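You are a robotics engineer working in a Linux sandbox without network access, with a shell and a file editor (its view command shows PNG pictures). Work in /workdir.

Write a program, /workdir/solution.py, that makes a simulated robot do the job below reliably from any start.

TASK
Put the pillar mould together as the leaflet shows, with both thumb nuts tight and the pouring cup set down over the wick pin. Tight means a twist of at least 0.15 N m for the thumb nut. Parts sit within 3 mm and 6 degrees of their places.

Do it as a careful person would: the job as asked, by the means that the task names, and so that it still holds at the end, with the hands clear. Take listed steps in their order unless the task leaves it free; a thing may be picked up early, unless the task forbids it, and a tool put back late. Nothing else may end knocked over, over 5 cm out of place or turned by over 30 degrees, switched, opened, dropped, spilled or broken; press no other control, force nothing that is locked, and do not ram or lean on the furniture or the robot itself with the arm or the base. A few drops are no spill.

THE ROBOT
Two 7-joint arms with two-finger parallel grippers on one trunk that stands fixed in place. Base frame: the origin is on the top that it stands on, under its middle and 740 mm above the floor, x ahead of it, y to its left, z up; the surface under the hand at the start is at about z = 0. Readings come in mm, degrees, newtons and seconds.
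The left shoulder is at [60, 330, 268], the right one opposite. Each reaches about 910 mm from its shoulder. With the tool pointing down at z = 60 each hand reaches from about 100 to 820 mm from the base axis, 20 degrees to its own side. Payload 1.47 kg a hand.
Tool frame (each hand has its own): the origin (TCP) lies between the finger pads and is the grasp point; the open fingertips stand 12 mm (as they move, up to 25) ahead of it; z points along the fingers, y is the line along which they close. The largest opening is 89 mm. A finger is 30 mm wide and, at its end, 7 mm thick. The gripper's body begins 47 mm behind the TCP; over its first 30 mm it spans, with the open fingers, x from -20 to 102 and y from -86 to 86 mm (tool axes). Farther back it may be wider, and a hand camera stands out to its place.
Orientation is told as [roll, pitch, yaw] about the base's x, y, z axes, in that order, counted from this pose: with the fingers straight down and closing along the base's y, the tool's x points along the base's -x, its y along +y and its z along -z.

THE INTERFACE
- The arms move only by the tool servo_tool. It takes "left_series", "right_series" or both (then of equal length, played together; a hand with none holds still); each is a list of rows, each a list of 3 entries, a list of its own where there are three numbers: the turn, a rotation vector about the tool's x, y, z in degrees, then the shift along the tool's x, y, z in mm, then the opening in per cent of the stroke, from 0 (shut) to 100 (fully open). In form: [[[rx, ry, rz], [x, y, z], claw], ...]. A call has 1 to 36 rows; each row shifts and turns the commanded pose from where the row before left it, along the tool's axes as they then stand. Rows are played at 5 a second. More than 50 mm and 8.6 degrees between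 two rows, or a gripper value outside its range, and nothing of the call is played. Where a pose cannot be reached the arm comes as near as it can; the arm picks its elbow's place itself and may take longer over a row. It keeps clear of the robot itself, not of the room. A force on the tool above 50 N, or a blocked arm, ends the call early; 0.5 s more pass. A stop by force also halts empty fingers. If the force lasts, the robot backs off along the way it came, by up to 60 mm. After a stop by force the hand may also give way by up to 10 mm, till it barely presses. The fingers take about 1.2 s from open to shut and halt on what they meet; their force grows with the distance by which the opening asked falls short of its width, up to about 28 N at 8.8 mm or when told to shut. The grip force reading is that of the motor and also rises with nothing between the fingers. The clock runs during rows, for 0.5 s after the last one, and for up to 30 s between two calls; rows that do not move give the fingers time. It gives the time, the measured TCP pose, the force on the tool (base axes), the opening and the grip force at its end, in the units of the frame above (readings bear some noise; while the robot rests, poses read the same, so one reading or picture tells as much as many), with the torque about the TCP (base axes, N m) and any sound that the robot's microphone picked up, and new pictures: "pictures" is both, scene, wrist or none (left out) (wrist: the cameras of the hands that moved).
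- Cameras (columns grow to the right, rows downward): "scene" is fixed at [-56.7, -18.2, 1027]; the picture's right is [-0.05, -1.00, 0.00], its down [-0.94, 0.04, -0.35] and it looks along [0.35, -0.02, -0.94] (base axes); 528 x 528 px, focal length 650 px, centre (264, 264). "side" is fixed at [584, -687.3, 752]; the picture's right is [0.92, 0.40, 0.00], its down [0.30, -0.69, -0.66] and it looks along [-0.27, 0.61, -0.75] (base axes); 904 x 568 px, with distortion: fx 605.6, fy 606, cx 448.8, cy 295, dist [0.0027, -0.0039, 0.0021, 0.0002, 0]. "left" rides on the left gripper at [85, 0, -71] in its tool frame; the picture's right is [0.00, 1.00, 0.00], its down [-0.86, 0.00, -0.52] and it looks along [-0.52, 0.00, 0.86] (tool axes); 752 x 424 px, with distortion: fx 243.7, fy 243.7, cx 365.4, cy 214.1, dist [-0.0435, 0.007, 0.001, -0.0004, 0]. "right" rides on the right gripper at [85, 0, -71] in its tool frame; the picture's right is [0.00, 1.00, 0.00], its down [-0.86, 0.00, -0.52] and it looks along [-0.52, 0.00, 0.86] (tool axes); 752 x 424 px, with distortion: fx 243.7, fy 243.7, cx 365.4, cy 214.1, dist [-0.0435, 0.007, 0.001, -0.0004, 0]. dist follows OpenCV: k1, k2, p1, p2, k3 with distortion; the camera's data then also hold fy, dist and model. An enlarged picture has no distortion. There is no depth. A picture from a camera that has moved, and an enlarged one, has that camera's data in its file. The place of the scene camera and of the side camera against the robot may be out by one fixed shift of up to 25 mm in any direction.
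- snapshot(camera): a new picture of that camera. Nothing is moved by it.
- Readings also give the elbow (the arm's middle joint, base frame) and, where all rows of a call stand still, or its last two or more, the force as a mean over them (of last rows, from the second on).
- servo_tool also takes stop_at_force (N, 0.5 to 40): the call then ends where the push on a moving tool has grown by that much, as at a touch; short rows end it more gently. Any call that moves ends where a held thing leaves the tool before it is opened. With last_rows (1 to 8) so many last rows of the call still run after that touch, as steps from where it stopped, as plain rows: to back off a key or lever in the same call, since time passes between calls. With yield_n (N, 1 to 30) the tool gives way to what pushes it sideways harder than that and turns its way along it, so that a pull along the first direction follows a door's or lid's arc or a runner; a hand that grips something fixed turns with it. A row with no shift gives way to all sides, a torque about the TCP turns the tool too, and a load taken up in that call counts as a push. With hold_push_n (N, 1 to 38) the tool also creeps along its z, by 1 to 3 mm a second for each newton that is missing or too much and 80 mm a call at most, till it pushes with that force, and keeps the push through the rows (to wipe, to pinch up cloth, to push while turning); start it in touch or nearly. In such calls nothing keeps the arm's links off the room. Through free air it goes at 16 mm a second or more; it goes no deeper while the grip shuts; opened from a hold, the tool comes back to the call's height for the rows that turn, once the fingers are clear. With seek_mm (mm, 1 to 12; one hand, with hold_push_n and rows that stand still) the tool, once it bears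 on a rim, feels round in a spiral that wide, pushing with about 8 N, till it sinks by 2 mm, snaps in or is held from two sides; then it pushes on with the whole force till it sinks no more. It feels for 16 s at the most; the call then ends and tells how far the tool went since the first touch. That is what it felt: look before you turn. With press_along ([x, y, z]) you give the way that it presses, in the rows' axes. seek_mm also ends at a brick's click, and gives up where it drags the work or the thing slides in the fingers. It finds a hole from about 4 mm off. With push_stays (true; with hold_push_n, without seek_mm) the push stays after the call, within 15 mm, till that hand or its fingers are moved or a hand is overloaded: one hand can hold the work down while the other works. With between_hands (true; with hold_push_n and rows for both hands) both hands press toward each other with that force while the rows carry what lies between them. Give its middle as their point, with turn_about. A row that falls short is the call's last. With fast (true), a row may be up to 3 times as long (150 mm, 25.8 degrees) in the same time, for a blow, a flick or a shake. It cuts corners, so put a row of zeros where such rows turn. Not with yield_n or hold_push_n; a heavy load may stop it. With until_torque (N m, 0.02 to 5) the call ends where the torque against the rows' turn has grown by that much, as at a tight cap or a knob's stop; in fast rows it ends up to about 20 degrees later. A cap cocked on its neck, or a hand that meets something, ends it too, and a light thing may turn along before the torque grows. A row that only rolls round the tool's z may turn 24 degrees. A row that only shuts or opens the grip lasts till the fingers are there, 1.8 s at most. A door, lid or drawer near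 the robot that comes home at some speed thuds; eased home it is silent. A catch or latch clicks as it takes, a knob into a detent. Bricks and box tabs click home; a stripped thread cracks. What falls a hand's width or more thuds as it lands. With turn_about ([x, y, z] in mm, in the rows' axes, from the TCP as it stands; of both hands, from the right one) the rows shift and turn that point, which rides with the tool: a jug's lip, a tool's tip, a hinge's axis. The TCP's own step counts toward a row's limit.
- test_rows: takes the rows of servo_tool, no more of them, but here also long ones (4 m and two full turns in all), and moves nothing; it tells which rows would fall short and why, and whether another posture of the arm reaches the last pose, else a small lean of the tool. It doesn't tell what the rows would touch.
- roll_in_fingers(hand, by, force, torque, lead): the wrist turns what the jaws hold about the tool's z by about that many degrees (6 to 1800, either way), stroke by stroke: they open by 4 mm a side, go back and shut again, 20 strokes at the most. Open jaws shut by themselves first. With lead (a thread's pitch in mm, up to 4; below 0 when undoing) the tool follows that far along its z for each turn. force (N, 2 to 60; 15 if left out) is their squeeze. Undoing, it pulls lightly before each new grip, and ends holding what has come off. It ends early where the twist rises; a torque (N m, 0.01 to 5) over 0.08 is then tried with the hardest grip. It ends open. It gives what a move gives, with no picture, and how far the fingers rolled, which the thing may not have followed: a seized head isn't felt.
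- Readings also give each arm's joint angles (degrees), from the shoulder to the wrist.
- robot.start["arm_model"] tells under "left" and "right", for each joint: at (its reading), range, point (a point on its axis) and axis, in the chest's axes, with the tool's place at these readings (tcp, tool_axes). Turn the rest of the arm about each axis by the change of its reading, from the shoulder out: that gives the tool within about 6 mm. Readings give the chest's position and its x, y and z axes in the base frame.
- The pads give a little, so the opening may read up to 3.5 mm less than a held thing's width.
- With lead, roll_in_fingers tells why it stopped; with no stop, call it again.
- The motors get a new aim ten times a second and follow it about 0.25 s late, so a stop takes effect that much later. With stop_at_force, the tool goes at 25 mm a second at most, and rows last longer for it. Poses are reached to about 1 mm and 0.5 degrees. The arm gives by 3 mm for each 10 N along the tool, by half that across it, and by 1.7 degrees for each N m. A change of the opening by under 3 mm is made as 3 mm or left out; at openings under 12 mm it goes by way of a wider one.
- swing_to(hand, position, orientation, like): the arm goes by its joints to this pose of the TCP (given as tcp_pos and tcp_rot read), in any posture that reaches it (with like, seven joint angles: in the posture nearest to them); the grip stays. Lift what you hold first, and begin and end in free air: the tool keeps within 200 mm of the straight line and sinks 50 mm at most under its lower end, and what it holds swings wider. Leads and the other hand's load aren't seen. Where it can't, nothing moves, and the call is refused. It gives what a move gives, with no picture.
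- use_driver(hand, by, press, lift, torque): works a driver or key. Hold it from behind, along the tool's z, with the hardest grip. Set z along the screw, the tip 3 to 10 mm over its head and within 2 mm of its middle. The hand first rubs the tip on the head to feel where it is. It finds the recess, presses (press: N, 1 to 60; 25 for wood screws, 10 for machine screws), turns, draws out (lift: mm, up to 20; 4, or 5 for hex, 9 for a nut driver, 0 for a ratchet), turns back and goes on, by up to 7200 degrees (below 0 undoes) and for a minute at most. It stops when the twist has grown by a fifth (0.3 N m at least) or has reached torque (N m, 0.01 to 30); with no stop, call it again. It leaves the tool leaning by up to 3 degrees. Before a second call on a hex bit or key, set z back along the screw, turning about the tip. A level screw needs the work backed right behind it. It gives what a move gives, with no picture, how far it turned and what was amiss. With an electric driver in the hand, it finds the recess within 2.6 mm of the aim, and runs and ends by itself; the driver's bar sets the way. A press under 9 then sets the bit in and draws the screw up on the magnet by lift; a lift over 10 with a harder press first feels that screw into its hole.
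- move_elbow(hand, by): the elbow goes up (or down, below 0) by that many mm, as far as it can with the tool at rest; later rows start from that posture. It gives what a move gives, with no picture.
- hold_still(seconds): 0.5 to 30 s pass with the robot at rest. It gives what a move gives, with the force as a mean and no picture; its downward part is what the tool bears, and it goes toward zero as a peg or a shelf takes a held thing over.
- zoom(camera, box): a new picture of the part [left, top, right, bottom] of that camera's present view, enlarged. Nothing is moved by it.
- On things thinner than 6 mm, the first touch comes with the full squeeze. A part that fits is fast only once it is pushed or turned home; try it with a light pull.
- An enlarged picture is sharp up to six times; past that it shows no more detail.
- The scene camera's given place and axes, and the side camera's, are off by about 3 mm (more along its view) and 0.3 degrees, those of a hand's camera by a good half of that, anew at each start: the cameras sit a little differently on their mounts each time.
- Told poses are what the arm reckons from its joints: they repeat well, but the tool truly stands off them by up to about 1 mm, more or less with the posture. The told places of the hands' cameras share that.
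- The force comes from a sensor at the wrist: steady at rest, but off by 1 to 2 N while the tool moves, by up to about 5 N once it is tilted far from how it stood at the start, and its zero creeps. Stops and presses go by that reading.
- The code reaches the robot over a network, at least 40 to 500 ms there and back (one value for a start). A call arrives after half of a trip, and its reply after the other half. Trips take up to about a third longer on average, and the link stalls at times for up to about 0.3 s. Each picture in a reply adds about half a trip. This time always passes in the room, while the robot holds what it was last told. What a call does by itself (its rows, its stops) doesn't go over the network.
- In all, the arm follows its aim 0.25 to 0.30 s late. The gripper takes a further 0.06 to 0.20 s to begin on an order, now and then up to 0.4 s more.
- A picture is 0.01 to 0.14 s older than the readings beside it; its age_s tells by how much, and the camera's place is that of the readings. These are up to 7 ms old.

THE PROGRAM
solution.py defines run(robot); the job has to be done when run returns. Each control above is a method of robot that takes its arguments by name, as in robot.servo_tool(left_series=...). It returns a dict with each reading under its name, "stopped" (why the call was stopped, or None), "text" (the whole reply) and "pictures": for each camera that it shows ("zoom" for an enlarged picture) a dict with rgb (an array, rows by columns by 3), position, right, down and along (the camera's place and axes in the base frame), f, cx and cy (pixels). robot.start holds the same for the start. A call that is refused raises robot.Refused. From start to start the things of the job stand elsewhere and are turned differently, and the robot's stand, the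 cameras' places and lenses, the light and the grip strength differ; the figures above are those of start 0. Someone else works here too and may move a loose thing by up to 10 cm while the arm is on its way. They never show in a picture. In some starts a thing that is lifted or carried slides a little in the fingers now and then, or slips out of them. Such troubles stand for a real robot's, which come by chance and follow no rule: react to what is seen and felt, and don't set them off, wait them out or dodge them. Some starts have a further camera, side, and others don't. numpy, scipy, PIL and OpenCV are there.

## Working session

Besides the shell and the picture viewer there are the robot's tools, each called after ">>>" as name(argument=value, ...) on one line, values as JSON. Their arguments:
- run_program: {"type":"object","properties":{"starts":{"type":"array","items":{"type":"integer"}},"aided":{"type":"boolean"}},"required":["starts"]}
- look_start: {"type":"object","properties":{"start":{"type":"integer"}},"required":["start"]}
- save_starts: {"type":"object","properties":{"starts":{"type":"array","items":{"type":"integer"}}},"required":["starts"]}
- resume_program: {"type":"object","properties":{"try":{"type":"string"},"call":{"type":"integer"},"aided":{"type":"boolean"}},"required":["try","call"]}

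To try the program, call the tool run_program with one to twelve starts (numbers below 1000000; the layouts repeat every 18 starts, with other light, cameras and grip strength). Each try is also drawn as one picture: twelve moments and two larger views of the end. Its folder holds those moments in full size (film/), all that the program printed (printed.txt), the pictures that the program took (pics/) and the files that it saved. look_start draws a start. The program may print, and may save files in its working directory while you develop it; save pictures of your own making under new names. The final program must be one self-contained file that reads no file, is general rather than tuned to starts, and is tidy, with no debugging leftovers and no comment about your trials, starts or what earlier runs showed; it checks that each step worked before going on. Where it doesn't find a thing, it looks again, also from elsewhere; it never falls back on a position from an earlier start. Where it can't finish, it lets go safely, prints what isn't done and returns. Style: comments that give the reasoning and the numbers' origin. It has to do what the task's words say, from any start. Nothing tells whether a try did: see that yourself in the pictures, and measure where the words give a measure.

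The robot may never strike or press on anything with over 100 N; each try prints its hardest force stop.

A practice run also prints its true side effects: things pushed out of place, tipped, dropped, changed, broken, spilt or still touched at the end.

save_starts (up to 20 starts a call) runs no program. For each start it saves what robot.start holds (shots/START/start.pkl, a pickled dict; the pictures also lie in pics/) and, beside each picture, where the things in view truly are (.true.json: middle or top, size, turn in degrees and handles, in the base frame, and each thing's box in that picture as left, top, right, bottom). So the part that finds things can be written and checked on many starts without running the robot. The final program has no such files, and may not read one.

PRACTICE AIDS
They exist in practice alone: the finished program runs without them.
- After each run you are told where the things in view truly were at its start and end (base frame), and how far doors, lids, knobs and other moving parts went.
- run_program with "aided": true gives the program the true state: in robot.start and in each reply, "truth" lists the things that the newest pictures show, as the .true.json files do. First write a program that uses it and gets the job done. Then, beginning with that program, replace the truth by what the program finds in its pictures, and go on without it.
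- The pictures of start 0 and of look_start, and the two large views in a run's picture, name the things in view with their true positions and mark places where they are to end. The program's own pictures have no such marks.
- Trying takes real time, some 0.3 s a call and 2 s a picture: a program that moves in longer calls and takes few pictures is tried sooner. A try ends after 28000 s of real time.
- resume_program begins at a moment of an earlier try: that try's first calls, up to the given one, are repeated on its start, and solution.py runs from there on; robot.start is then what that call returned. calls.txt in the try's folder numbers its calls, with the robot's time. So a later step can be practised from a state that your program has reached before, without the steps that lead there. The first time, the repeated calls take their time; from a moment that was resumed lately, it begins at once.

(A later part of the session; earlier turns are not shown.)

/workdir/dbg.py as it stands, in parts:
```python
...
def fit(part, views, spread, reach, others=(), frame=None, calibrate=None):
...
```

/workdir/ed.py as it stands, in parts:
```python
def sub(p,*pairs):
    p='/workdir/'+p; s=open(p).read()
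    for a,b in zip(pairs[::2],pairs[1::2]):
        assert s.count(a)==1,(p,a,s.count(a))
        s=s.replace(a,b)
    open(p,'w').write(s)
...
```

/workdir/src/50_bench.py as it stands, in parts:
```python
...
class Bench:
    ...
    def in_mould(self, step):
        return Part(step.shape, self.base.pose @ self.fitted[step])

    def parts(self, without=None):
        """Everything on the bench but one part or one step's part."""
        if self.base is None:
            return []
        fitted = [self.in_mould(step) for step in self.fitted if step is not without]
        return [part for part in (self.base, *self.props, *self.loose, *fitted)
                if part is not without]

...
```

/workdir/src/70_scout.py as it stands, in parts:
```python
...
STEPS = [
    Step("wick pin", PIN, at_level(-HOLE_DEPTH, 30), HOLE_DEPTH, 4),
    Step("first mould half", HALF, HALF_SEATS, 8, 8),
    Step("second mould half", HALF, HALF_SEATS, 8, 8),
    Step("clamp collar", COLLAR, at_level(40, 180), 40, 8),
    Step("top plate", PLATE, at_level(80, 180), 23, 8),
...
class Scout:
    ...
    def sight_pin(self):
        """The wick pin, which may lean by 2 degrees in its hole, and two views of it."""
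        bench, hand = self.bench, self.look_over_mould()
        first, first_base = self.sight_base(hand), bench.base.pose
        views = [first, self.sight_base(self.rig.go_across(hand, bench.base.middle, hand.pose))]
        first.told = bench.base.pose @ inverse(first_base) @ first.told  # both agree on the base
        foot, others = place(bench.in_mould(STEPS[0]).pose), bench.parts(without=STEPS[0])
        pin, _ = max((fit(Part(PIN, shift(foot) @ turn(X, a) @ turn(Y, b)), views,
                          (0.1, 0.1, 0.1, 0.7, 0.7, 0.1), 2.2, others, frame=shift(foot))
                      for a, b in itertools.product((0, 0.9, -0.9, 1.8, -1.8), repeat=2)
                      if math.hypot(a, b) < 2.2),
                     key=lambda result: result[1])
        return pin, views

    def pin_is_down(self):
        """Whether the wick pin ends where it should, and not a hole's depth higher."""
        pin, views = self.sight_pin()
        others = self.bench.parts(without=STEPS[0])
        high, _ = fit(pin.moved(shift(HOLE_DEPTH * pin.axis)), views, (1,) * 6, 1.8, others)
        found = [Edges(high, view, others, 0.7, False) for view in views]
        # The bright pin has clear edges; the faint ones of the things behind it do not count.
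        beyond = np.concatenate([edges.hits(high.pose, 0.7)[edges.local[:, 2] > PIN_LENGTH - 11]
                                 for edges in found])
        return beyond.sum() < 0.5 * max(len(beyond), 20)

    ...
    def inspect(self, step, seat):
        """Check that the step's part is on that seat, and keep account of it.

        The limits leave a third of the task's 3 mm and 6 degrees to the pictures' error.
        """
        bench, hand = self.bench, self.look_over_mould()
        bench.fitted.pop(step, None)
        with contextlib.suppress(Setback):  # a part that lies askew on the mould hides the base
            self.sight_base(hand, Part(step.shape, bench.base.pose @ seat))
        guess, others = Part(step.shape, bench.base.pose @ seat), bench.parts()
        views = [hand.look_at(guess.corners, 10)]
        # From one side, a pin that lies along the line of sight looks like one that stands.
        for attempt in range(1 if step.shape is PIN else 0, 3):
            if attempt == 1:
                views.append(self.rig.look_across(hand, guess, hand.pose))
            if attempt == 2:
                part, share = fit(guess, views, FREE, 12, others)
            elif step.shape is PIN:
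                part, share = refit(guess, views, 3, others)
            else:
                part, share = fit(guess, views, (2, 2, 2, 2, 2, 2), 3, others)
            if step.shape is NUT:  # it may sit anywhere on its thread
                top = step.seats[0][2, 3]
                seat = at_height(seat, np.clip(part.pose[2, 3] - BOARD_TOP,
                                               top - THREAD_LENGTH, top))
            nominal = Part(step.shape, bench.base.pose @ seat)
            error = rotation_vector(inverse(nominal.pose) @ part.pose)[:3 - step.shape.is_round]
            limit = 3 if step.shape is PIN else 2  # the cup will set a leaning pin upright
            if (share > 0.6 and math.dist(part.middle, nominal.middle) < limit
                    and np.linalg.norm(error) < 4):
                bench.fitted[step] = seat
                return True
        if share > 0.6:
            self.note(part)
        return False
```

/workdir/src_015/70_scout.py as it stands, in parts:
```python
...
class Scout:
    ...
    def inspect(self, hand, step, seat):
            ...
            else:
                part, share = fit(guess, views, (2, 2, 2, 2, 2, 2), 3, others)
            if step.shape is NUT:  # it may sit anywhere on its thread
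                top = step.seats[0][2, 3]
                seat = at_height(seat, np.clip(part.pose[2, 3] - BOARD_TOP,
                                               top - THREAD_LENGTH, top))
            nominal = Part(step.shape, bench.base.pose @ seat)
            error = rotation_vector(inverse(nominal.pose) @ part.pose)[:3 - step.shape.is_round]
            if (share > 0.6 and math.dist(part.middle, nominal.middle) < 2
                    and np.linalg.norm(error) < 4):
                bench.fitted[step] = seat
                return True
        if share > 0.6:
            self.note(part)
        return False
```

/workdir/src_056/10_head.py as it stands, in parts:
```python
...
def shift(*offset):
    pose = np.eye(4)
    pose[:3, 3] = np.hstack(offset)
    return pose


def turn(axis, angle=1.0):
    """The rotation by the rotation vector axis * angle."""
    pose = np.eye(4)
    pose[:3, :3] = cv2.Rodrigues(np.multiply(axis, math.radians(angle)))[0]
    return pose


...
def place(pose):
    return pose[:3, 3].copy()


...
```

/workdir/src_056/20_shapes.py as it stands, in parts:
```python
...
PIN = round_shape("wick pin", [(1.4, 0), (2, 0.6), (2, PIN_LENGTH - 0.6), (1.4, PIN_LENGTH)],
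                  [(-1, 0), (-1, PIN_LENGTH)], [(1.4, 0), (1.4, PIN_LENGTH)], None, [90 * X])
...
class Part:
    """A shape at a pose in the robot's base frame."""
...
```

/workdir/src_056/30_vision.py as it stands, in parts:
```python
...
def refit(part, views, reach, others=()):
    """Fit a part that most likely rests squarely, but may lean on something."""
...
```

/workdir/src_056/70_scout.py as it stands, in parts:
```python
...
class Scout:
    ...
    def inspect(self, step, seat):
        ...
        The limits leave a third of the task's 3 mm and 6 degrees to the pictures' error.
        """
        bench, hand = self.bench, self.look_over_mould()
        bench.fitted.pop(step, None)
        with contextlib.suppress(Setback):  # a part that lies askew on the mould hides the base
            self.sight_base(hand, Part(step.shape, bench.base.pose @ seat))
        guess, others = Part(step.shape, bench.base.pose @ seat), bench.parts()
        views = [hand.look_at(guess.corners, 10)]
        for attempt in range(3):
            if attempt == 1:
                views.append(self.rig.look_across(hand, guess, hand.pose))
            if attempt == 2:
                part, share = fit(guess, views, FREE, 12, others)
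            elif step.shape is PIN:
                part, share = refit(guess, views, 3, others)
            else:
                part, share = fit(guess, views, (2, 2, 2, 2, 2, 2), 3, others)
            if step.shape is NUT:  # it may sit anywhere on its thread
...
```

```bash
cd /workdir && for s in 81 75; do echo == $s; ./L 58_$s "Setback|PROPP|STAGING|NOTED.*wick pin.*tilt [5-9]|stop=2|inspect<fit.*wick|set_opening<pick.* w[0-4]\.|REFUSED" 260 | head -32; done; for s in 73 76 77 78 79 80; do ./L 58_$s "inspect<fit.*wick" 130 | tail -1; done
```

```text
== 81
#57 t102 set_opening<pick L (413.6,180.6,127.6) (0.1,-0.1,59.9) F(-0.1,-0.2,1.3) Tz0.0 w3.9
   fit19 inspect<fit_part wick pin (362.90,29.53,74.48) yaw 0.12 tilt 0.61 share 0.07 moved (-0.3,0.1,-0.0) (0.6,0.1,-0.0)
   fit20 inspect<fit_part wick pin (359.38,21.00,85.35) yaw 0.14 tilt 4.23 share 0.14 moved (-3.8,-9.1,10.9) (0.8,4.1,-0.0)
Setback while trying to fit the wick pin: the wick pin is not on its seat.
   NOTED examine<hunt wick pin (275.74,59.17,25.15) yaw -119.47 tilt 75.82 truth [([276.0, 59.0, 26.0], -115.0, 104)]
#149 t275 set_opening<pick R (257.8,67.2,36.8) (-0.1,-16.8,158.4) F(0.2,0.8,3.8) Tz-0.01 w3.9
Setback while trying to fit the wick pin: the right arm finds no way to a pose.
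   NOTED recognise<survey wick pin (275.62,58.63,23.94) yaw -114.31 tilt 89.99 truth [([276.0, 59.0, 26.0], -114.0, 104)]
#230 t434 set_opening<pick R (212.7,81.8,37.3) (-0.4,30.1,159.6) F(0.5,1.1,1.8) Tz-0.03 w0.0
Setback while trying to fit the wick pin: the fingers did not close on the wick pin.
   NOTED recognise<survey wick pin (279.89,57.99,20.62) yaw -106.37 tilt 90.00 truth [([276.0, 59.0, 26.0], -114.0, 104)]
#267 t492 set_opening<pick R (213.2,83.8,37.5) (0.0,30.2,158.6) F(0.4,1.7,4.0) Tz-0.03 w0.0
Setback while trying to fit the wick pin: the fingers did not close on the wick pin.
   NOTED examine<hunt wick pin (275.76,59.16,25.27) yaw -85.37 tilt 75.86 truth [([276.0, 59.0, 26.0], -114.0, 104)]
#351 t632 set_opening<pick L (258.2,66.7,37.0) (0.0,-15.9,159.0) F(-1.1,-0.6,2.8) Tz0.01 w3.9
#362 t659 feel<insert L (348.6,31.3,73.6) (-0.2,60.0,-153.2) F(-0.6,0.0,1.1) Tz-0.04 w3.9 stop=2 TOUCH
   fit191 inspect<fit_part wick pin (362.04,31.07,74.45) yaw 0.16 tilt 1.21 share 0.91 moved (-0.2,-0.2,-0.0) (-0.7,-1.0,-0.0)
== 75
#57 t92 set_opening<pick L (413.3,230.3,127.6) (0.0,0.0,-120.2) F(0.3,0.5,0.4) Tz-0.01 w4.0
   fit19 inspect<fit_part wick pin (362.52,80.58,74.44) yaw -30.07 tilt 0.50 share 0.17 moved (0.0,0.2,-0.1) (0.0,-0.5,0.0)
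   fit20 inspect<fit_part wick pin (367.10,81.23,80.45) yaw -30.18 tilt 7.79 share 0.12 moved (4.1,0.9,6.0) (-2.3,-7.4,0.0)
Setback while trying to fit the wick pin: the wick pin is not on its seat.
   NOTED examine<hunt wick pin (445.53,39.55,10.57) yaw -153.84 tilt 90.00 truth [([445.0, 39.0, 11.0], 26.0, 90)]
   PROPPING wick pin (445.53,39.55,10.57) yaw -153.84 tilt 90.00 -> right tip (0.0,0.0,107.0) wick pin (341.10,80.45,36.57) yaw 89.89 tilt 90.00 cpu 20
#151 t262 set_opening<pick R (465.1,-0.7,33.7) (0.1,0.1,115.9) F(0.3,0.5,1.8) Tz0.0 w4.0
Setback while trying to fit the wick pin: the wick pin has slipped out of the fingers.
   NOTED examine<hunt wick pin (448.50,38.20,10.91) yaw -153.83 tilt 90.00 truth [([449.0, 38.0, 11.0], 26.0, 90)]
   PROPPING wick pin (448.50,38.20,10.91) yaw -153.83 tilt 90.00 -> right tip (0.0,0.0,107.0) wick pin (341.00,80.43,36.91) yaw 89.93 tilt 90.00 cpu 17
#234 t397 set_opening<pick R (468.3,-1.1,33.8) (0.1,0.0,116.2) F(-0.4,0.1,1.8) Tz0.03 w4.0
#255 t456 set_opening<pick R (279.5,80.0,45.0) (0.0,30.1,179.4) F(-0.5,0.5,0.0) Tz-0.03 w3.6
#265 t478 feel<insert R (372.4,87.5,152.1) (0.0,-59.9,160.9) F(-0.7,0.2,0.7) Tz-0.01 w3.6 stop=2 TOUCH
   fit147 inspect<fit_part wick pin (362.51,80.15,74.51) yaw -0.08 tilt 0.19 share 0.96 moved (-0.0,-0.1,0.0) (-0.2,-0.0,-0.0)
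   fit85 inspect<fit_part wick pin (363.38,29.93,74.40) yaw -119.76 tilt 0.79 share 0.97 moved (-0.0,0.2,-0.1) (0.6,0.5,-0.0)
   fit81 inspect<fit_part wick pin (363.31,80.35,74.24) yaw 150.13 tilt 0.04 share 0.96 moved (0.1,-0.1,-0.3) (-0.0,-0.0,0.0)
   fit98 inspect<fit_part wick pin (362.61,80.32,74.31) yaw 30.64 tilt 1.88 share 0.92 moved (0.3,0.0,-0.2) (0.4,-1.8,-0.0)
   fit134 inspect<fit_part wick pin (362.26,-119.89,74.61) yaw 59.99 tilt 2.05 share 0.87 moved (0.6,-0.2,0.1) (-0.2,-2.0,-0.0)
   fit85 inspect<fit_part wick pin (364.18,-69.29,74.71) yaw -59.91 tilt 1.81 share 0.95 moved (-0.9,0.0,0.2) (-0.8,1.6,0.0)
   fit87 inspect<fit_part wick pin (313.28,29.29,74.38) yaw -149.91 tilt 0.86 share 0.66 moved (-0.7,-0.3,-0.1) (0.1,0.9,-0.0)
```

```bash
cd /workdir && python3 vt.py 58_80 87 2 500; grep -h "inspect<fit_part wick pin" runs/0{24,3?,4?}_start*/log.txt | awk '{for(i=1;i<=NF;i++) if($i=="share") print $(i+1)}' | sort -n | awk '$1>0.3' | head -12 | tr '\n' ' '; sed -n 137,300p src/30_vision.py
```

```text
0.40 0.45 0.48 0.51 0.62 0.62 0.66 0.66 0.73 0.79 0.79 0.79 class Edges:
    """The visible edge samples of a part in a view, each with the picture's edges near it.

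    With by_colour only the silhouette counts, and only where the part's colour ends the
    right way round: that finds the part from far off. Without, any change of shade does.
    """

    PEAKS = 4

    def __init__(self, part, view, others, reach, by_colour):
        self.view = view
        points, tangents = visible_edges(part, view, others)
        sight = unit(view.eye - points)
        across = unit(np.cross(tangents, sight))
        if by_colour:
            steps = np.r_[-SIGHT_STEPS[:50], 0, SIGHT_STEPS[:50]]
            inner, outer = (crosses(part, points + s * across, sight, steps) for s in (-0.7, 0.7))
            across *= np.where(inner, 1, -1)[:, None]
            keep = inner != outer
            for other in others:
                if other.shape.colour == part.shape.colour:  # no border shows against it
                    keep &= ~crosses(other, points + 3 * across, -sight, SIGHT_STEPS)
            points, tangents, across = points[keep], tangents[keep], across[keep]
        self.local = apply(inverse(part.pose), points)
        pixels = view.project(points)
        along = unit(view.project(points + 0.1 * tangents) - pixels)
        self.normals = along[:, ::-1] * [1, -1]
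        self.normals *= np.sign(((view.project(points + across) - pixels) * self.normals)
                                .sum(1, keepdims=True))
        self.scale = view.pixels_per_mm(part.middle)
        self.peaks = self.strength = np.zeros((len(points), self.PEAKS))
        if len(points):
            self._search(pixels, along, max(reach * self.scale, 3.0),
                         part.shape.colour if by_colour else None)

    def _search(self, pixels, along, reach, colour):
        step = max(0.5, reach / 24)
        offsets = step * np.arange(-round(reach / step) - 2, round(reach / step) + 3)
        image = self.view.layer(colour, max(0.7, round(step)))
        profile = 0
        for slide in (-1.5, 0, 1.5):  # a mean along the edge quiets the grain
            at = (pixels + slide * along)[:, None] + offsets[:, None] * self.normals[:, None]
            profile = profile + cv2.remap(image, at.astype(np.float32), None, cv2.INTER_CUBIC,
                                          borderMode=cv2.BORDER_REPLICATE) / 3
        change = profile[:, :-2] - profile[:, 2:]
        # Scaled so that a clear edge gives about 1 and grain about 0.1.
        slope = np.maximum(change, 0) / 0.15 if colour else np.linalg.norm(change, axis=2) / 0.6
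        before, here, after = slope[:, :-2], slope[:, 1:-1], slope[:, 2:]
        strength = here * ((here > before) & (here >= after) & (here > 0.2))
        exact = offsets[2:-2] + step * (before - after) / (2 * np.minimum(
            before - 2 * here + after, -1e-6))
        best = np.argsort(-strength, axis=1)[:, :self.PEAKS]
        self.strength = np.minimum(np.take_along_axis(strength, best, 1), 2.0)
        found = np.where(self.strength > 0, np.take_along_axis(exact, best, 1), 0)
        self.peaks = (pixels * self.normals).sum(1, keepdims=True) + found

    def levels(self, pose):
        """The samples' places along their normals, in pixels, with the part at pose."""
        return (self.view.project(apply(pose, self.local)) * self.normals).sum(1)

    def match(self, levels, tolerance):
        """Each sample's distance to the edge that suits it best, and the trust in it."""
        sigma = max(tolerance * self.scale, 0.7)
        gaps = self.peaks - levels[:, None]
        trust = np.sqrt(self.strength) * np.exp(-0.5 * (gaps / sigma) ** 2)
        best = trust.argmax(1)[:, None]
        return (np.take_along_axis(gaps, best, 1)[:, 0],
                np.take_along_axis(trust, best, 1)[:, 0] / sigma ** 2)

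    def hits(self, pose, least=0.3):
        """Which samples lie on an edge of at least that strength; grain seldom peaks at 0.3."""
        near = abs(self.peaks - self.levels(pose)[:, None]) < max(0.35 * self.scale, 1.0)
        return np.any(near & (self.strength > least), axis=1)


# How far a pose may stray from the first guess: three shifts (mm), three turns (degrees).
FREE = (10, 10, 10, 20, 20, 20)
RESTING = (10, 10, 1.5, 0.3, 0.3, 10)
LEVEL = (10, 10, 0.01, 0.01, 0.01, 10)
MOUNT_SPREAD = (2.5, 2.5, 3.5, 0.25, 0.25, 0.25)  # the stated error of a hand camera's pose


def nudge(step):
    return shift(step[:3]) @ turn(step[3:])


def fit(part, views, spread, reach, others=(), frame=None, calibrate=None):
    """Move the part until its edges lie on those of the pictures.

    It moves in the axes of frame (by default the base's, about the part's middle), held
    back by spread. reach is how far off the guess may be. calibrate names a camera whose
    mounting error is found along with it. Returns the part and the share of its visible
    edges that the pictures bear out. The right pose gives a share of 0.7 to 1 (less for the
    thin pin, or in shadow), a wrong one seldom over 0.5; the callers' limits lie between.
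    """
    frame = shift(part.middle) if frame is None else frame
    start, first_fix = inverse(frame) @ part.pose, calibrate and calibrate.fix
    prior = 1 / np.square(np.r_[spread, MOUNT_SPREAD if calibrate else []])
    state = np.zeros(len(prior))

    def pose_for(values):
        if calibrate:
            calibrate.fix = first_fix @ nudge(values[6:])
        return frame @ nudge(values[:6]) @ start

    coarse = [reach / 2 ** k for k in range(6) if reach / 2 ** k > 1.1]
    stages = [(stage, bool(part.shape.colour)) for stage in coarse]
    stages += [(stage, False) for stage in (1.8, 1.0, 0.7) if stage <= reach]
    for stage, by_colour in stages:
        moved = Part(part.shape, pose_for(state))
        found = [Edges(moved, view, others, stage, by_colour) for view in views]
        found = [edges for edges in found if len(edges.local)]
        if not found:
            return Part(part.shape, pose_for(0 * state)), 0.0

        def levels(values):
            pose = pose_for(values)
            return np.concatenate([edges.levels(pose) for edges in found])

        jacobian = np.column_stack([(levels(state + 0.01 * e) - levels(state - 0.01 * e)) / 0.02
                                    for e in np.eye(len(state))])
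        for tolerance in stage * np.geomspace(0.6, 0.2, 6):
            pose = pose_for(state)
            gaps, trust = np.hstack([edges.match(edges.levels(pose), tolerance) for edges in found])
            weighted = jacobian.T * trust * 0.25  # neighbouring samples share their errors
            state = state + np.linalg.solve(weighted @ jacobian + np.diag(prior),
                                            weighted @ gaps - prior * state)
    pose = pose_for(state)
    hits = np.concatenate([edges.hits(pose) for edges in found])
    return Part(part.shape, pose), hits.sum() / max(len(hits), 25)


def levelled(part):
    """The part turned by the least angle that lays it squarely on a level top."""
    up = part.pose[2, :3]
    if part.shape.is_round and abs(up[2]) < 0.7:
        square = up * (1, 1, 0)
    else:
        square = up * (abs(up) == abs(up).max())
    return part.moved(about(part.middle, least_turn(part.pose[:3, :3] @ square, Z)))


def refit(part, views, reach, others=()):
    """Fit a part that most likely rests squarely, but may lean on something."""
    if part.shape is PIN and part.tilt < 10:  # it stands in a hole, and can only lean
        return fit(part, views, (1.5, 1.5, 0.3, 1.2, 1.2, 0.1), min(reach, 4), others,
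                   frame=shift(place(part.pose)))
    rested, share = levelled(part), 0.0
    if alike(rested.pose, part.pose, math.inf, 20):
        rested, share = fit(rested, views, RESTING, reach, others)
    if share > 0.85 or part.shape is PIN and len(views) < 2:  # one view leaves a rod's tilt open
        return rested, share
    tilted, tilted_share = fit(part, views, FREE, reach, others)
    return (tilted, tilted_share) if tilted_share > share + 0.08 else (rested, share)


def slid_along(pin, views, others):
    """The pin slid along itself to where most of it shows, since its sides cannot tell that;
    and whether its sides end there. Those of a long rim, which may pass for it, go on."""
    def evidence(guess, way):
        guess = guess.moved(shift(way * guess.axis))
        return sum((Edges(guess, view, others, 0.7, False).hits(guess.pose) - 0.5).sum()
                   for view in views)
```

View /workdir/v/f.png

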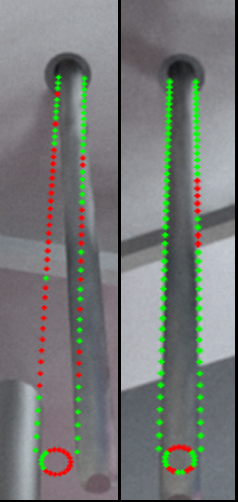

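```bash
cd /workdir && cat > e.py <<'EOF'
from ed import *
sub('src/70_scout.py',
'''        """The wick pin, which may lean by 2 degrees in its hole, and two views of it."""
''','''        """The wick pin as it stands in its hole, where it may lean by 2 degrees; the share of its
        edges that are borne out; and two views. In one alone, a pin that lies may seem to stand."""
''',
'''        foot, others = place(bench.in_mould(STEPS[0]).pose), bench.parts(without=STEPS[0])
        pin, _ = max((fit(Part(PIN, shift(foot) @ turn(X, a) @ turn(Y, b)), views,
                          (0.1, 0.1, 0.1, 0.7, 0.7, 0.1), 2.2, others, frame=shift(foot))
                      for a, b in itertools.product((0, 0.9, -0.9, 1.8, -1.8), repeat=2)
                      if math.hypot(a, b) < 2.2),
                     key=lambda result: result[1])
        return pin, views
''','''        foot, others = bench.base.pose @ STEPS[0].seats[0], bench.parts(without=STEPS[0])
        pin, share = max((fit(Part(PIN, foot @ turn(X, a) @ turn(Y, b)), views,
                              (0.1, 0.1, 0.1, 0.7, 0.7, 0.1), 2.2, others, frame=foot)
                          for a, b in itertools.product((0, 0.9, -0.9, 1.8, -1.8), repeat=2)
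                          if math.hypot(a, b) < 2.2),
                         key=lambda result: result[1])
        return pin, share, views
''',
'''        pin, views = self.sight_pin()
''','''        pin, _, views = self.sight_pin()
''',
'''        bench.fitted.pop(step, None)
        with contextlib''','''        bench.fitted.pop(step, None)
        if step.shape is PIN:
            if self.sight_pin()[1] > 0.6:
                bench.fitted[step] = seat
            return step in bench.fitted
        with contextlib''',
'''        # From one side, a pin that lies along the line of sight looks like one that stands.
        for attempt in range(1 if step.shape is PIN else 0, 3):
''','''        for attempt in range(3):
''',
'''            elif step.shape is PIN:
                part, share = refit(guess, views, 3, others)
''','',
'''            limit = 3 if step.shape is PIN else 2  # the cup will set a leaning pin upright
            if (share > 0.6 and math.dist(part.middle, nominal.middle) < limit
''','''            if (share > 0.6 and math.dist(part.middle, nominal.middle) < 2
''')
EOF
python3 e.py; awk 'length>100' src/*.py; ./D '{}' 0.6 1
```

```text
2758 lines
```

>>> run_program(starts=[80,82,83,84,85,86,87,88,89,90,91,92], aided=true)

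```text
start 80: the program ran to its end; ended at 139 s after 87 calls; force stops 0; side effects: none; picture: runs/059_start80/film.png
truly, at the start (base frame, mm): wick pin middle [363.0, 180.0, 75.0], turned -90.0 degrees; mould half middle [201.0, -57.0, 49.0], turned -4.0 degrees; mould half middle [195.0, 63.0, 49.0], turned 33.0 degrees; clamp collar middle [248.0, -190.0, 21.0], turned -90.0 degrees; top plate middle [353.0, -190.0, 21.0], turned -90.0 degrees; pouring cup middle [288.0, 286.0, 25.0], turned 157.0 degrees; thumb nut middle [434.0, 56.0, 16.0], turned -137.0 degrees; thumb nut middle [449.0, -307.0, 16.0], turned -21.0 degrees; pillar mould leaflet middle [590.0, 30.0, 133.0], turned -90.0 degrees; mould base middle [313.0, 30.0, 70.0], turned -90.0 degrees; grey work board middle [323.0, 30.0, 17.0], turned -90.0 degrees
truly, at the end (base frame, mm): wick pin middle [314.0, 29.0, 75.0], turned -120.0 degrees; mould half middle [201.0, -57.0, 49.0], turned -4.0 degrees; mould half middle [195.0, 63.0, 49.0], turned 33.0 degrees; clamp collar middle [248.0, -190.0, 21.0], turned -90.0 degrees; top plate middle [353.0, -190.0, 21.0], turned -90.0 degrees; pouring cup middle [288.0, 286.0, 25.0], turned 157.0 degrees; thumb nut middle [434.0, 56.0, 16.0], turned -137.0 degrees; thumb nut middle [449.0, -307.0, 16.0], turned -21.0 degrees
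The mould is put together, both nuts are tight and the cup is on.
cpu 23 pictures 30 calls 87

start 82: the program ran to its end; ended at 146 s after 87 calls; force stops 0; side effects: none; picture: runs/059_start82/film.png
truly, at the start (base frame, mm): wick pin middle [413.0, 180.0, 75.0], turned -90.0 degrees; mould half middle [234.0, 50.0, 20.0], turned 162.0 degrees; mould half middle [232.0, 174.0, 49.0], turned 127.0 degrees; clamp collar middle [298.0, -190.0, 21.0], turned -90.0 degrees; top plate middle [403.0, -190.0, 21.0], turned -90.0 degrees; pouring cup middle [382.0, 303.0, 25.0], turned -100.0 degrees; thumb nut middle [467.0, 35.0, 16.0], turned -167.0 degrees; thumb nut middle [351.0, -295.0, 16.0], turned -62.0 degrees; mould base middle [363.0, 30.0, 70.0], turned -90.0 degrees; grey work board middle [373.0, 30.0, 17.0], turned -90.0 degrees; pillar mould leaflet middle [650.0, 51.0, 133.0], turned -90.0 degrees
truly, at the end (base frame, mm): wick pin middle [363.0, 30.0, 75.0], turned -120.0 degrees; mould half middle [234.0, 50.0, 20.0], turned 162.0 degrees; mould half middle [232.0, 174.0, 49.0], turned 127.0 degrees; clamp collar middle [298.0, -190.0, 21.0], turned -90.0 degrees; top plate middle [403.0, -190.0, 21.0], turned -90.0 degrees; pouring cup middle [382.0, 303.0, 25.0], turned -100.0 degrees; thumb nut middle [467.0, 35.0, 16.0], turned -167.0 degrees; thumb nut middle [351.0, -295.0, 16.0], turned -62.0 degrees
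The mould is put together, both nuts are tight and the cup is on.
cpu 24 pictures 30 calls 87

start 83: the program ran to its end; ended at 146 s after 87 calls; force stops 0; side effects: none; picture: runs/059_start83/film.png
truly, at the start (base frame, mm): wick pin middle [363.0, 180.0, 75.0], turned -90.0 degrees; mould half middle [193.0, 333.0, 49.0], turned -169.0 degrees; mould half middle [204.0, 236.0, 49.0], turned 120.0 degrees; clamp collar middle [248.0, -190.0, 21.0], turned -90.0 degrees; top plate middle [353.0, -190.0, 21.0], turned -90.0 degrees; pouring cup middle [436.0, 338.0, 25.0], turned 70.0 degrees; thumb nut middle [405.0, -110.0, 16.0], turned 71.0 degrees; thumb nut middle [410.0, -196.0, 16.0], turned 103.0 degrees; pillar mould leaflet middle [596.0, 6.0, 133.0], turned -89.0 degrees; mould base middle [313.0, 30.0, 70.0], turned -90.0 degrees; grey work board middle [323.0, 30.0, 17.0], turned -90.0 degrees
truly, at the end (base frame, mm): wick pin middle [313.0, 30.0, 75.0], turned -90.0 degrees; mould half middle [193.0, 333.0, 49.0], turned -169.0 degrees; mould half middle [204.0, 236.0, 49.0], turned 120.0 degrees; clamp collar middle [248.0, -190.0, 21.0], turned -90.0 degrees; top plate middle [353.0, -190.0, 21.0], turned -90.0 degrees; pouring cup middle [436.0, 338.0, 25.0], turned 70.0 degrees; thumb nut middle [405.0, -110.0, 16.0], turned 71.0 degrees; thumb nut middle [410.0, -196.0, 16.0], turned 103.0 degrees
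The mould is put together, both nuts are tight and the cup is on.
cpu 23 pictures 30 calls 87

start 84: the program ran to its end; ended at 144 s after 87 calls; force stops 0; side effects: none; picture: runs/059_start84/film.png
truly, at the start (base frame, mm): wick pin middle [413.0, 230.0, 75.0], turned -90.0 degrees; mould half middle [270.0, 27.0, 49.0], turned 123.0 degrees; mould half middle [253.0, 205.0, 49.0], turned 62.0 degrees; clamp collar middle [298.0, -140.0, 21.0], turned -90.0 degrees; top plate middle [403.0, -140.0, 21.0], turned -90.0 degrees; pouring cup middle [478.0, 404.0, 25.0], turned 75.0 degrees; thumb nut middle [461.0, 31.0, 16.0], turned -3.0 degrees; thumb nut middle [331.0, -247.0, 16.0], turned 114.0 degrees; mould base middle [363.0, 80.0, 70.0], turned -90.0 degrees; pillar mould leaflet middle [640.0, 80.0, 133.0], turned -90.0 degrees; grey work board middle [373.0, 80.0, 17.0], turned -90.0 degrees
truly, at the end (base frame, mm): wick pin middle [363.0, 80.0, 75.0], turned -120.0 degrees; mould half middle [270.0, 27.0, 49.0], turned 123.0 degrees; mould half middle [253.0, 205.0, 49.0], turned 62.0 degrees; clamp collar middle [298.0, -140.0, 21.0], turned -90.0 degrees; top plate middle [403.0, -140.0, 21.0], turned -90.0 degrees; pouring cup middle [478.0, 404.0, 25.0], turned 75.0 degrees; thumb nut middle [461.0, 31.0, 16.0], turned -3.0 degrees; thumb nut middle [331.0, -247.0, 16.0], turned 114.0 degrees
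The mould is put together, both nuts are tight and the cup is on.
cpu 23 pictures 30 calls 87

start 85: the program ran to its end; ended at 133 s after 87 calls; force stops 0; side effects: none; picture: runs/059_start85/film.png
truly, at the start (base frame, mm): wick pin middle [413.0, 30.0, 75.0], turned -90.0 degrees; mould half middle [250.0, 44.0, 49.0], turned -134.0 degrees; mould half middle [261.0, -30.0, 49.0], turned 138.0 degrees; clamp collar middle [298.0, -340.0, 21.0], turned -90.0 degrees; top plate middle [403.0, -340.0, 21.0], turned -90.0 degrees; pouring cup middle [356.0, 197.0, 25.0], turned -131.0 degrees; thumb nut middle [514.0, -170.0, 16.0], turned -23.0 degrees; thumb nut middle [531.0, -376.0, 16.0], turned 132.0 degrees; pillar mould leaflet middle [640.0, -120.0, 133.0], turned -90.0 degrees; mould base middle [363.0, -120.0, 70.0], turned -90.0 degrees; grey work board middle [373.0, -120.0, 17.0], turned -90.0 degrees
truly, at the end (base frame, mm): wick pin middle [363.0, -120.0, 75.0], turned -91.0 degrees; mould half middle [250.0, 44.0, 49.0], turned -134.0 degrees; mould half middle [261.0, -30.0, 49.0], turned 138.0 degrees; clamp collar middle [298.0, -340.0, 21.0], turned -90.0 degrees; top plate middle [403.0, -340.0, 21.0], turned -90.0 degrees; pouring cup middle [356.0, 197.0, 25.0], turned -131.0 degrees; thumb nut middle [514.0, -170.0, 16.0], turned -23.0 degrees; thumb nut middle [531.0, -376.0, 16.0], turned 132.0 degrees
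The mould is put together, both nuts are tight and the cup is on.
cpu 23 pictures 30 calls 87

start 86: the program ran to its end; ended at 174 s after 87 calls; force stops 0; side effects: none; picture: runs/059_start86/film.png
truly, at the start (base frame, mm): wick pin middle [363.0, 230.0, 75.0], turned -90.0 degrees; mould half middle [185.0, 273.0, 49.0], turned -46.0 degrees; mould half middle [167.0, 145.0, 49.0], turned -90.0 degrees; clamp collar middle [248.0, -140.0, 21.0], turned -90.0 degrees; top plate middle [353.0, -140.0, 21.0], turned -90.0 degrees; pouring cup middle [374.0, 393.0, 25.0], turned -141.0 degrees; thumb nut middle [412.0, 14.0, 16.0], turned -101.0 degrees; thumb nut middle [434.0, -247.0, 16.0], turned -142.0 degrees; mould base middle [313.0, 80.0, 70.0], turned -90.0 degrees; grey work board middle [323.0, 80.0, 17.0], turned -90.0 degrees; pillar mould leaflet middle [595.0, 104.0, 133.0], turned -89.0 degrees
truly, at the end (base frame, mm): wick pin middle [312.0, 81.0, 75.0], turned -90.0 degrees; mould half middle [185.0, 273.0, 49.0], turned -46.0 degrees; mould half middle [167.0, 145.0, 49.0], turned -90.0 degrees; clamp collar middle [248.0, -140.0, 21.0], turned -90.0 degrees; top plate middle [353.0, -140.0, 21.0], turned -90.0 degrees; pouring cup middle [374.0, 393.0, 25.0], turned -141.0 degrees; thumb nut middle [412.0, 14.0, 16.0], turned -101.0 degrees; thumb nut middle [434.0, -247.0, 16.0], turned -142.0 degrees
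The mould is put together, both nuts are tight and the cup is on.
cpu 23 pictures 30 calls 87

start 87: the program ran to its end; ended at 167 s after 86 calls; force stops 0; side effects: none; picture: runs/059_start87/film.png
truly, at the start (base frame, mm): wick pin middle [363.0, 230.0, 75.0], turned -90.0 degrees; mould half middle [182.0, -72.0, 49.0], turned -128.0 degrees; mould half middle [149.0, 13.0, 17.0], turned -15.0 degrees; clamp collar middle [248.0, -140.0, 21.0], turned -90.0 degrees; top plate middle [353.0, -140.0, 21.0], turned -90.0 degrees; pouring cup middle [425.0, 397.0, 25.0], turned 158.0 degrees; thumb nut middle [436.0, -7.0, 16.0], turned 72.0 degrees; thumb nut middle [467.0, -246.0, 16.0], turned -60.0 degrees; pillar mould leaflet middle [590.0, 80.0, 133.0], turned -90.0 degrees; mould base middle [313.0, 80.0, 70.0], turned -90.0 degrees; grey work board middle [323.0, 80.0, 17.0], turned -90.0 degrees
truly, at the end (base frame, mm): wick pin middle [313.0, 80.0, 75.0], turned -132.0 degrees; mould half middle [182.0, -72.0, 49.0], turned -128.0 degrees; mould half middle [149.0, 13.0, 17.0], turned -15.0 degrees; clamp collar middle [248.0, -140.0, 21.0], turned -90.0 degrees; top plate middle [353.0, -140.0, 21.0], turned -90.0 degrees; pouring cup middle [425.0, 397.0, 25.0], turned 158.0 degrees; thumb nut middle [436.0, -7.0, 16.0], turned 72.0 degrees; thumb nut middle [467.0, -246.0, 16.0], turned -60.0 degrees
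The mould is put together, both nuts are tight and the cup is on.
cpu 24 pictures 30 calls 86

start 88: the program ran to its end; ended at 155 s after 86 calls; force stops 0; side effects: none; picture: runs/059_start88/film.png
truly, at the start (base frame, mm): wick pin middle [363.0, 130.0, 75.0], turned -90.0 degrees; mould half middle [205.0, 46.0, 49.0], turned 154.0 degrees; mould half middle [186.0, 189.0, 49.0], turned -45.0 degrees; clamp collar middle [248.0, -240.0, 21.0], turned -90.0 degrees; top plate middle [353.0, -240.0, 21.0], turned -90.0 degrees; pouring cup middle [410.0, 225.0, 25.0], turned -105.0 degrees; thumb nut middle [447.0, -15.0, 16.0], turned 105.0 degrees; thumb nut middle [471.0, -273.0, 16.0], turned 17.0 degrees; mould base middle [313.0, -20.0, 70.0], turned -90.0 degrees; pillar mould leaflet middle [601.0, -59.0, 133.0], turned -90.0 degrees; grey work board middle [323.0, -20.0, 17.0], turned -90.0 degrees
truly, at the end (base frame, mm): wick pin middle [313.0, -21.0, 75.0], turned -91.0 degrees; mould half middle [205.0, 46.0, 49.0], turned 154.0 degrees; mould half middle [186.0, 189.0, 49.0], turned -45.0 degrees; clamp collar middle [248.0, -240.0, 21.0], turned -90.0 degrees; top plate middle [353.0, -240.0, 21.0], turned -90.0 degrees; pouring cup middle [410.0, 225.0, 25.0], turned -105.0 degrees; thumb nut middle [447.0, -15.0, 16.0], turned 105.0 degrees; thumb nut middle [471.0, -273.0, 16.0], turned 17.0 degrees
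The mould is put together, both nuts are tight and the cup is on.
cpu 23 pictures 30 calls 86

start 89: the program ran to its end; ended at 147 s after 95 calls; force stops 0; side effects: none; picture: runs/059_start89/film.png
truly, at the start (base frame, mm): wick pin middle [363.0, 80.0, 75.0], turned -90.0 degrees; mould half middle [266.0, 268.0, 49.0], turned 75.0 degrees; mould half middle [172.0, -18.0, 49.0], turned 160.0 degrees; clamp collar middle [248.0, -290.0, 21.0], turned -90.0 degrees; top plate middle [353.0, -290.0, 21.0], turned -90.0 degrees; pouring cup middle [274.0, 169.0, 25.0], turned 178.0 degrees; thumb nut middle [435.0, -76.0, 16.0], turned 118.0 degrees; thumb nut middle [357.0, -392.0, 16.0], turned -23.0 degrees; mould base middle [313.0, -70.0, 70.0], turned -90.0 degrees; pillar mould leaflet middle [594.0, -70.0, 133.0], turned -89.0 degrees; grey work board middle [323.0, -70.0, 17.0], turned -90.0 degrees
truly, at the end (base frame, mm): wick pin middle [314.0, -69.0, 75.0], turned -120.0 degrees; mould half middle [266.0, 268.0, 49.0], turned 75.0 degrees; mould half middle [172.0, -18.0, 49.0], turned 160.0 degrees; clamp collar middle [248.0, -290.0, 21.0], turned -90.0 degrees; top plate middle [353.0, -290.0, 21.0], turned -90.0 degrees; pouring cup middle [274.0, 169.0, 25.0], turned 178.0 degrees; thumb nut middle [435.0, -76.0, 16.0], turned 118.0 degrees; thumb nut middle [357.0, -392.0, 16.0], turned -23.0 degrees
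The mould is put together, both nuts are tight and the cup is on.
cpu 27 pictures 34 calls 95

start 90: the program ran to its end; ended at 173 s after 86 calls; force stops 0; side effects: none; picture: runs/059_start90/film.png
truly, at the start (base frame, mm): wick pin middle [413.0, 80.0, 75.0], turned -90.0 degrees; mould half middle [295.0, 269.0, 49.0], turned 142.0 degrees; mould half middle [234.0, -104.0, 49.0], turned -166.0 degrees; clamp collar middle [298.0, -290.0, 21.0], turned -90.0 degrees; top plate middle [403.0, -290.0, 21.0], turned -90.0 degrees; pouring cup middle [461.0, 184.0, 25.0], turned 28.0 degrees; thumb nut middle [457.0, -33.0, 16.0], turned 145.0 degrees; thumb nut middle [491.0, -408.0, 16.0], turned 124.0 degrees; mould base middle [363.0, -70.0, 70.0], turned -90.0 degrees; grey work board middle [373.0, -70.0, 17.0], turned -90.0 degrees; pillar mould leaflet middle [646.0, -57.0, 133.0], turned -90.0 degrees
truly, at the end (base frame, mm): wick pin middle [363.0, -70.0, 75.0], turned -150.0 degrees; mould half middle [295.0, 269.0, 49.0], turned 141.0 degrees; mould half middle [234.0, -104.0, 49.0], turned -166.0 degrees; clamp collar middle [298.0, -290.0, 21.0], turned -90.0 degrees; top plate middle [403.0, -290.0, 21.0], turned -90.0 degrees; pouring cup middle [461.0, 184.0, 25.0], turned 28.0 degrees; thumb nut middle [457.0, -33.0, 16.0], turned 145.0 degrees; thumb nut middle [491.0, -408.0, 16.0], turned 124.0 degrees
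The mould is put together, both nuts are tight and the cup is on.
cpu 23 pictures 30 calls 86

start 91: the program ran to its end; ended at 145 s after 88 calls; force stops 0; side effects: none; picture: runs/059_start91/film.png
truly, at the start (base frame, mm): wick pin middle [413.0, 180.0, 75.0], turned -90.0 degrees; mould half middle [223.0, -45.0, 49.0], turned -137.0 degrees; mould half middle [224.0, 248.0, 49.0], turned 103.0 degrees; clamp collar middle [298.0, -190.0, 21.0], turned -90.0 degrees; top plate middle [403.0, -190.0, 21.0], turned -90.0 degrees; pouring cup middle [349.0, 339.0, 25.0], turned -142.0 degrees; thumb nut middle [495.0, -86.0, 16.0], turned -179.0 degrees; thumb nut middle [540.0, -253.0, 12.0], turned 96.0 degrees; mould base middle [363.0, 30.0, 70.0], turned -90.0 degrees; grey work board middle [373.0, 30.0, 17.0], turned -90.0 degrees; pillar mould leaflet middle [649.0, 34.0, 133.0], turned -90.0 degrees
truly, at the end (base frame, mm): wick pin middle [363.0, 28.0, 75.0], turned -102.0 degrees; mould half middle [223.0, -45.0, 49.0], turned -137.0 degrees; mould half middle [224.0, 248.0, 49.0], turned 103.0 degrees; clamp collar middle [298.0, -190.0, 21.0], turned -90.0 degrees; top plate middle [403.0, -190.0, 21.0], turned -90.0 degrees; pouring cup middle [349.0, 339.0, 25.0], turned -142.0 degrees; thumb nut middle [495.0, -86.0, 16.0], turned -179.0 degrees; thumb nut middle [540.0, -253.0, 12.0], turned 97.0 degrees
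The mould is put together, both nuts are tight and the cup is on.
cpu 23 pictures 30 calls 88

start 92: the program ran to its end; ended at 163 s after 87 calls; force stops 0; side effects: none; picture: runs/059_start92/film.png
truly, at the start (base frame, mm): wick pin middle [363.0, 230.0, 75.0], turned -90.0 degrees; mould half middle [252.0, 414.0, 49.0], turned -14.0 degrees; mould half middle [207.0, 122.0, 49.0], turned -76.0 degrees; clamp collar middle [248.0, -140.0, 21.0], turned -90.0 degrees; top plate middle [353.0, -140.0, 21.0], turned -90.0 degrees; pouring cup middle [384.0, 308.0, 25.0], turned -46.0 degrees; thumb nut middle [422.0, 8.0, 16.0], turned 140.0 degrees; thumb nut middle [355.0, -238.0, 16.0], turned -66.0 degrees; pillar mould leaflet middle [590.0, 80.0, 133.0], turned -90.0 degrees; mould base middle [313.0, 80.0, 70.0], turned -90.0 degrees; grey work board middle [323.0, 80.0, 17.0], turned -90.0 degrees
truly, at the end (base frame, mm): wick pin middle [313.0, 79.0, 75.0], turned -120.0 degrees; mould half middle [252.0, 414.0, 49.0], turned -14.0 degrees; mould half middle [207.0, 122.0, 49.0], turned -76.0 degrees; clamp collar middle [248.0, -140.0, 21.0], turned -90.0 degrees; top plate middle [353.0, -140.0, 21.0], turned -90.0 degrees; pouring cup middle [384.0, 308.0, 25.0], turned -46.0 degrees; thumb nut middle [422.0, 8.0, 16.0], turned 140.0 degrees; thumb nut middle [355.0, -238.0, 16.0], turned -66.0 degrees
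The mould is put together, both nuts are tight and the cup is on.
cpu 23 pictures 30 calls 87
```

```bash
cd /workdir && for d in runs/059_start*; do grep "sight_pin" $d/log.txt | grep "wick pin" | awk '{for(i=1;i<=NF;i++){ if($i=="share") s=$(i+1); if($i=="tilt") t=$(i+1)} print s, t}' | sort -n | tail -1 | tr '\n' ';'; done; echo; ./D '{"wick pin":1}' 0.5 1
```

```text
0.79 1.40;0.74 0.46;0.85 0.50;0.85 0.37;0.86 0.46;0.86 1.34;0.75 0.47;0.97 1.45;0.94 1.55;0.82 0.07;0.69 1.82;0.91 1.40;
2758 lines
```

```bash
cd /workdir && sed -i 's/if self.sight_pin()\[1\] > 0.6:/if self.sight_pin()[1] > 0.55:/' src/70_scout.py && ./D '{"wick pin":2}' 0.6 1
```

```text
2758 lines
```

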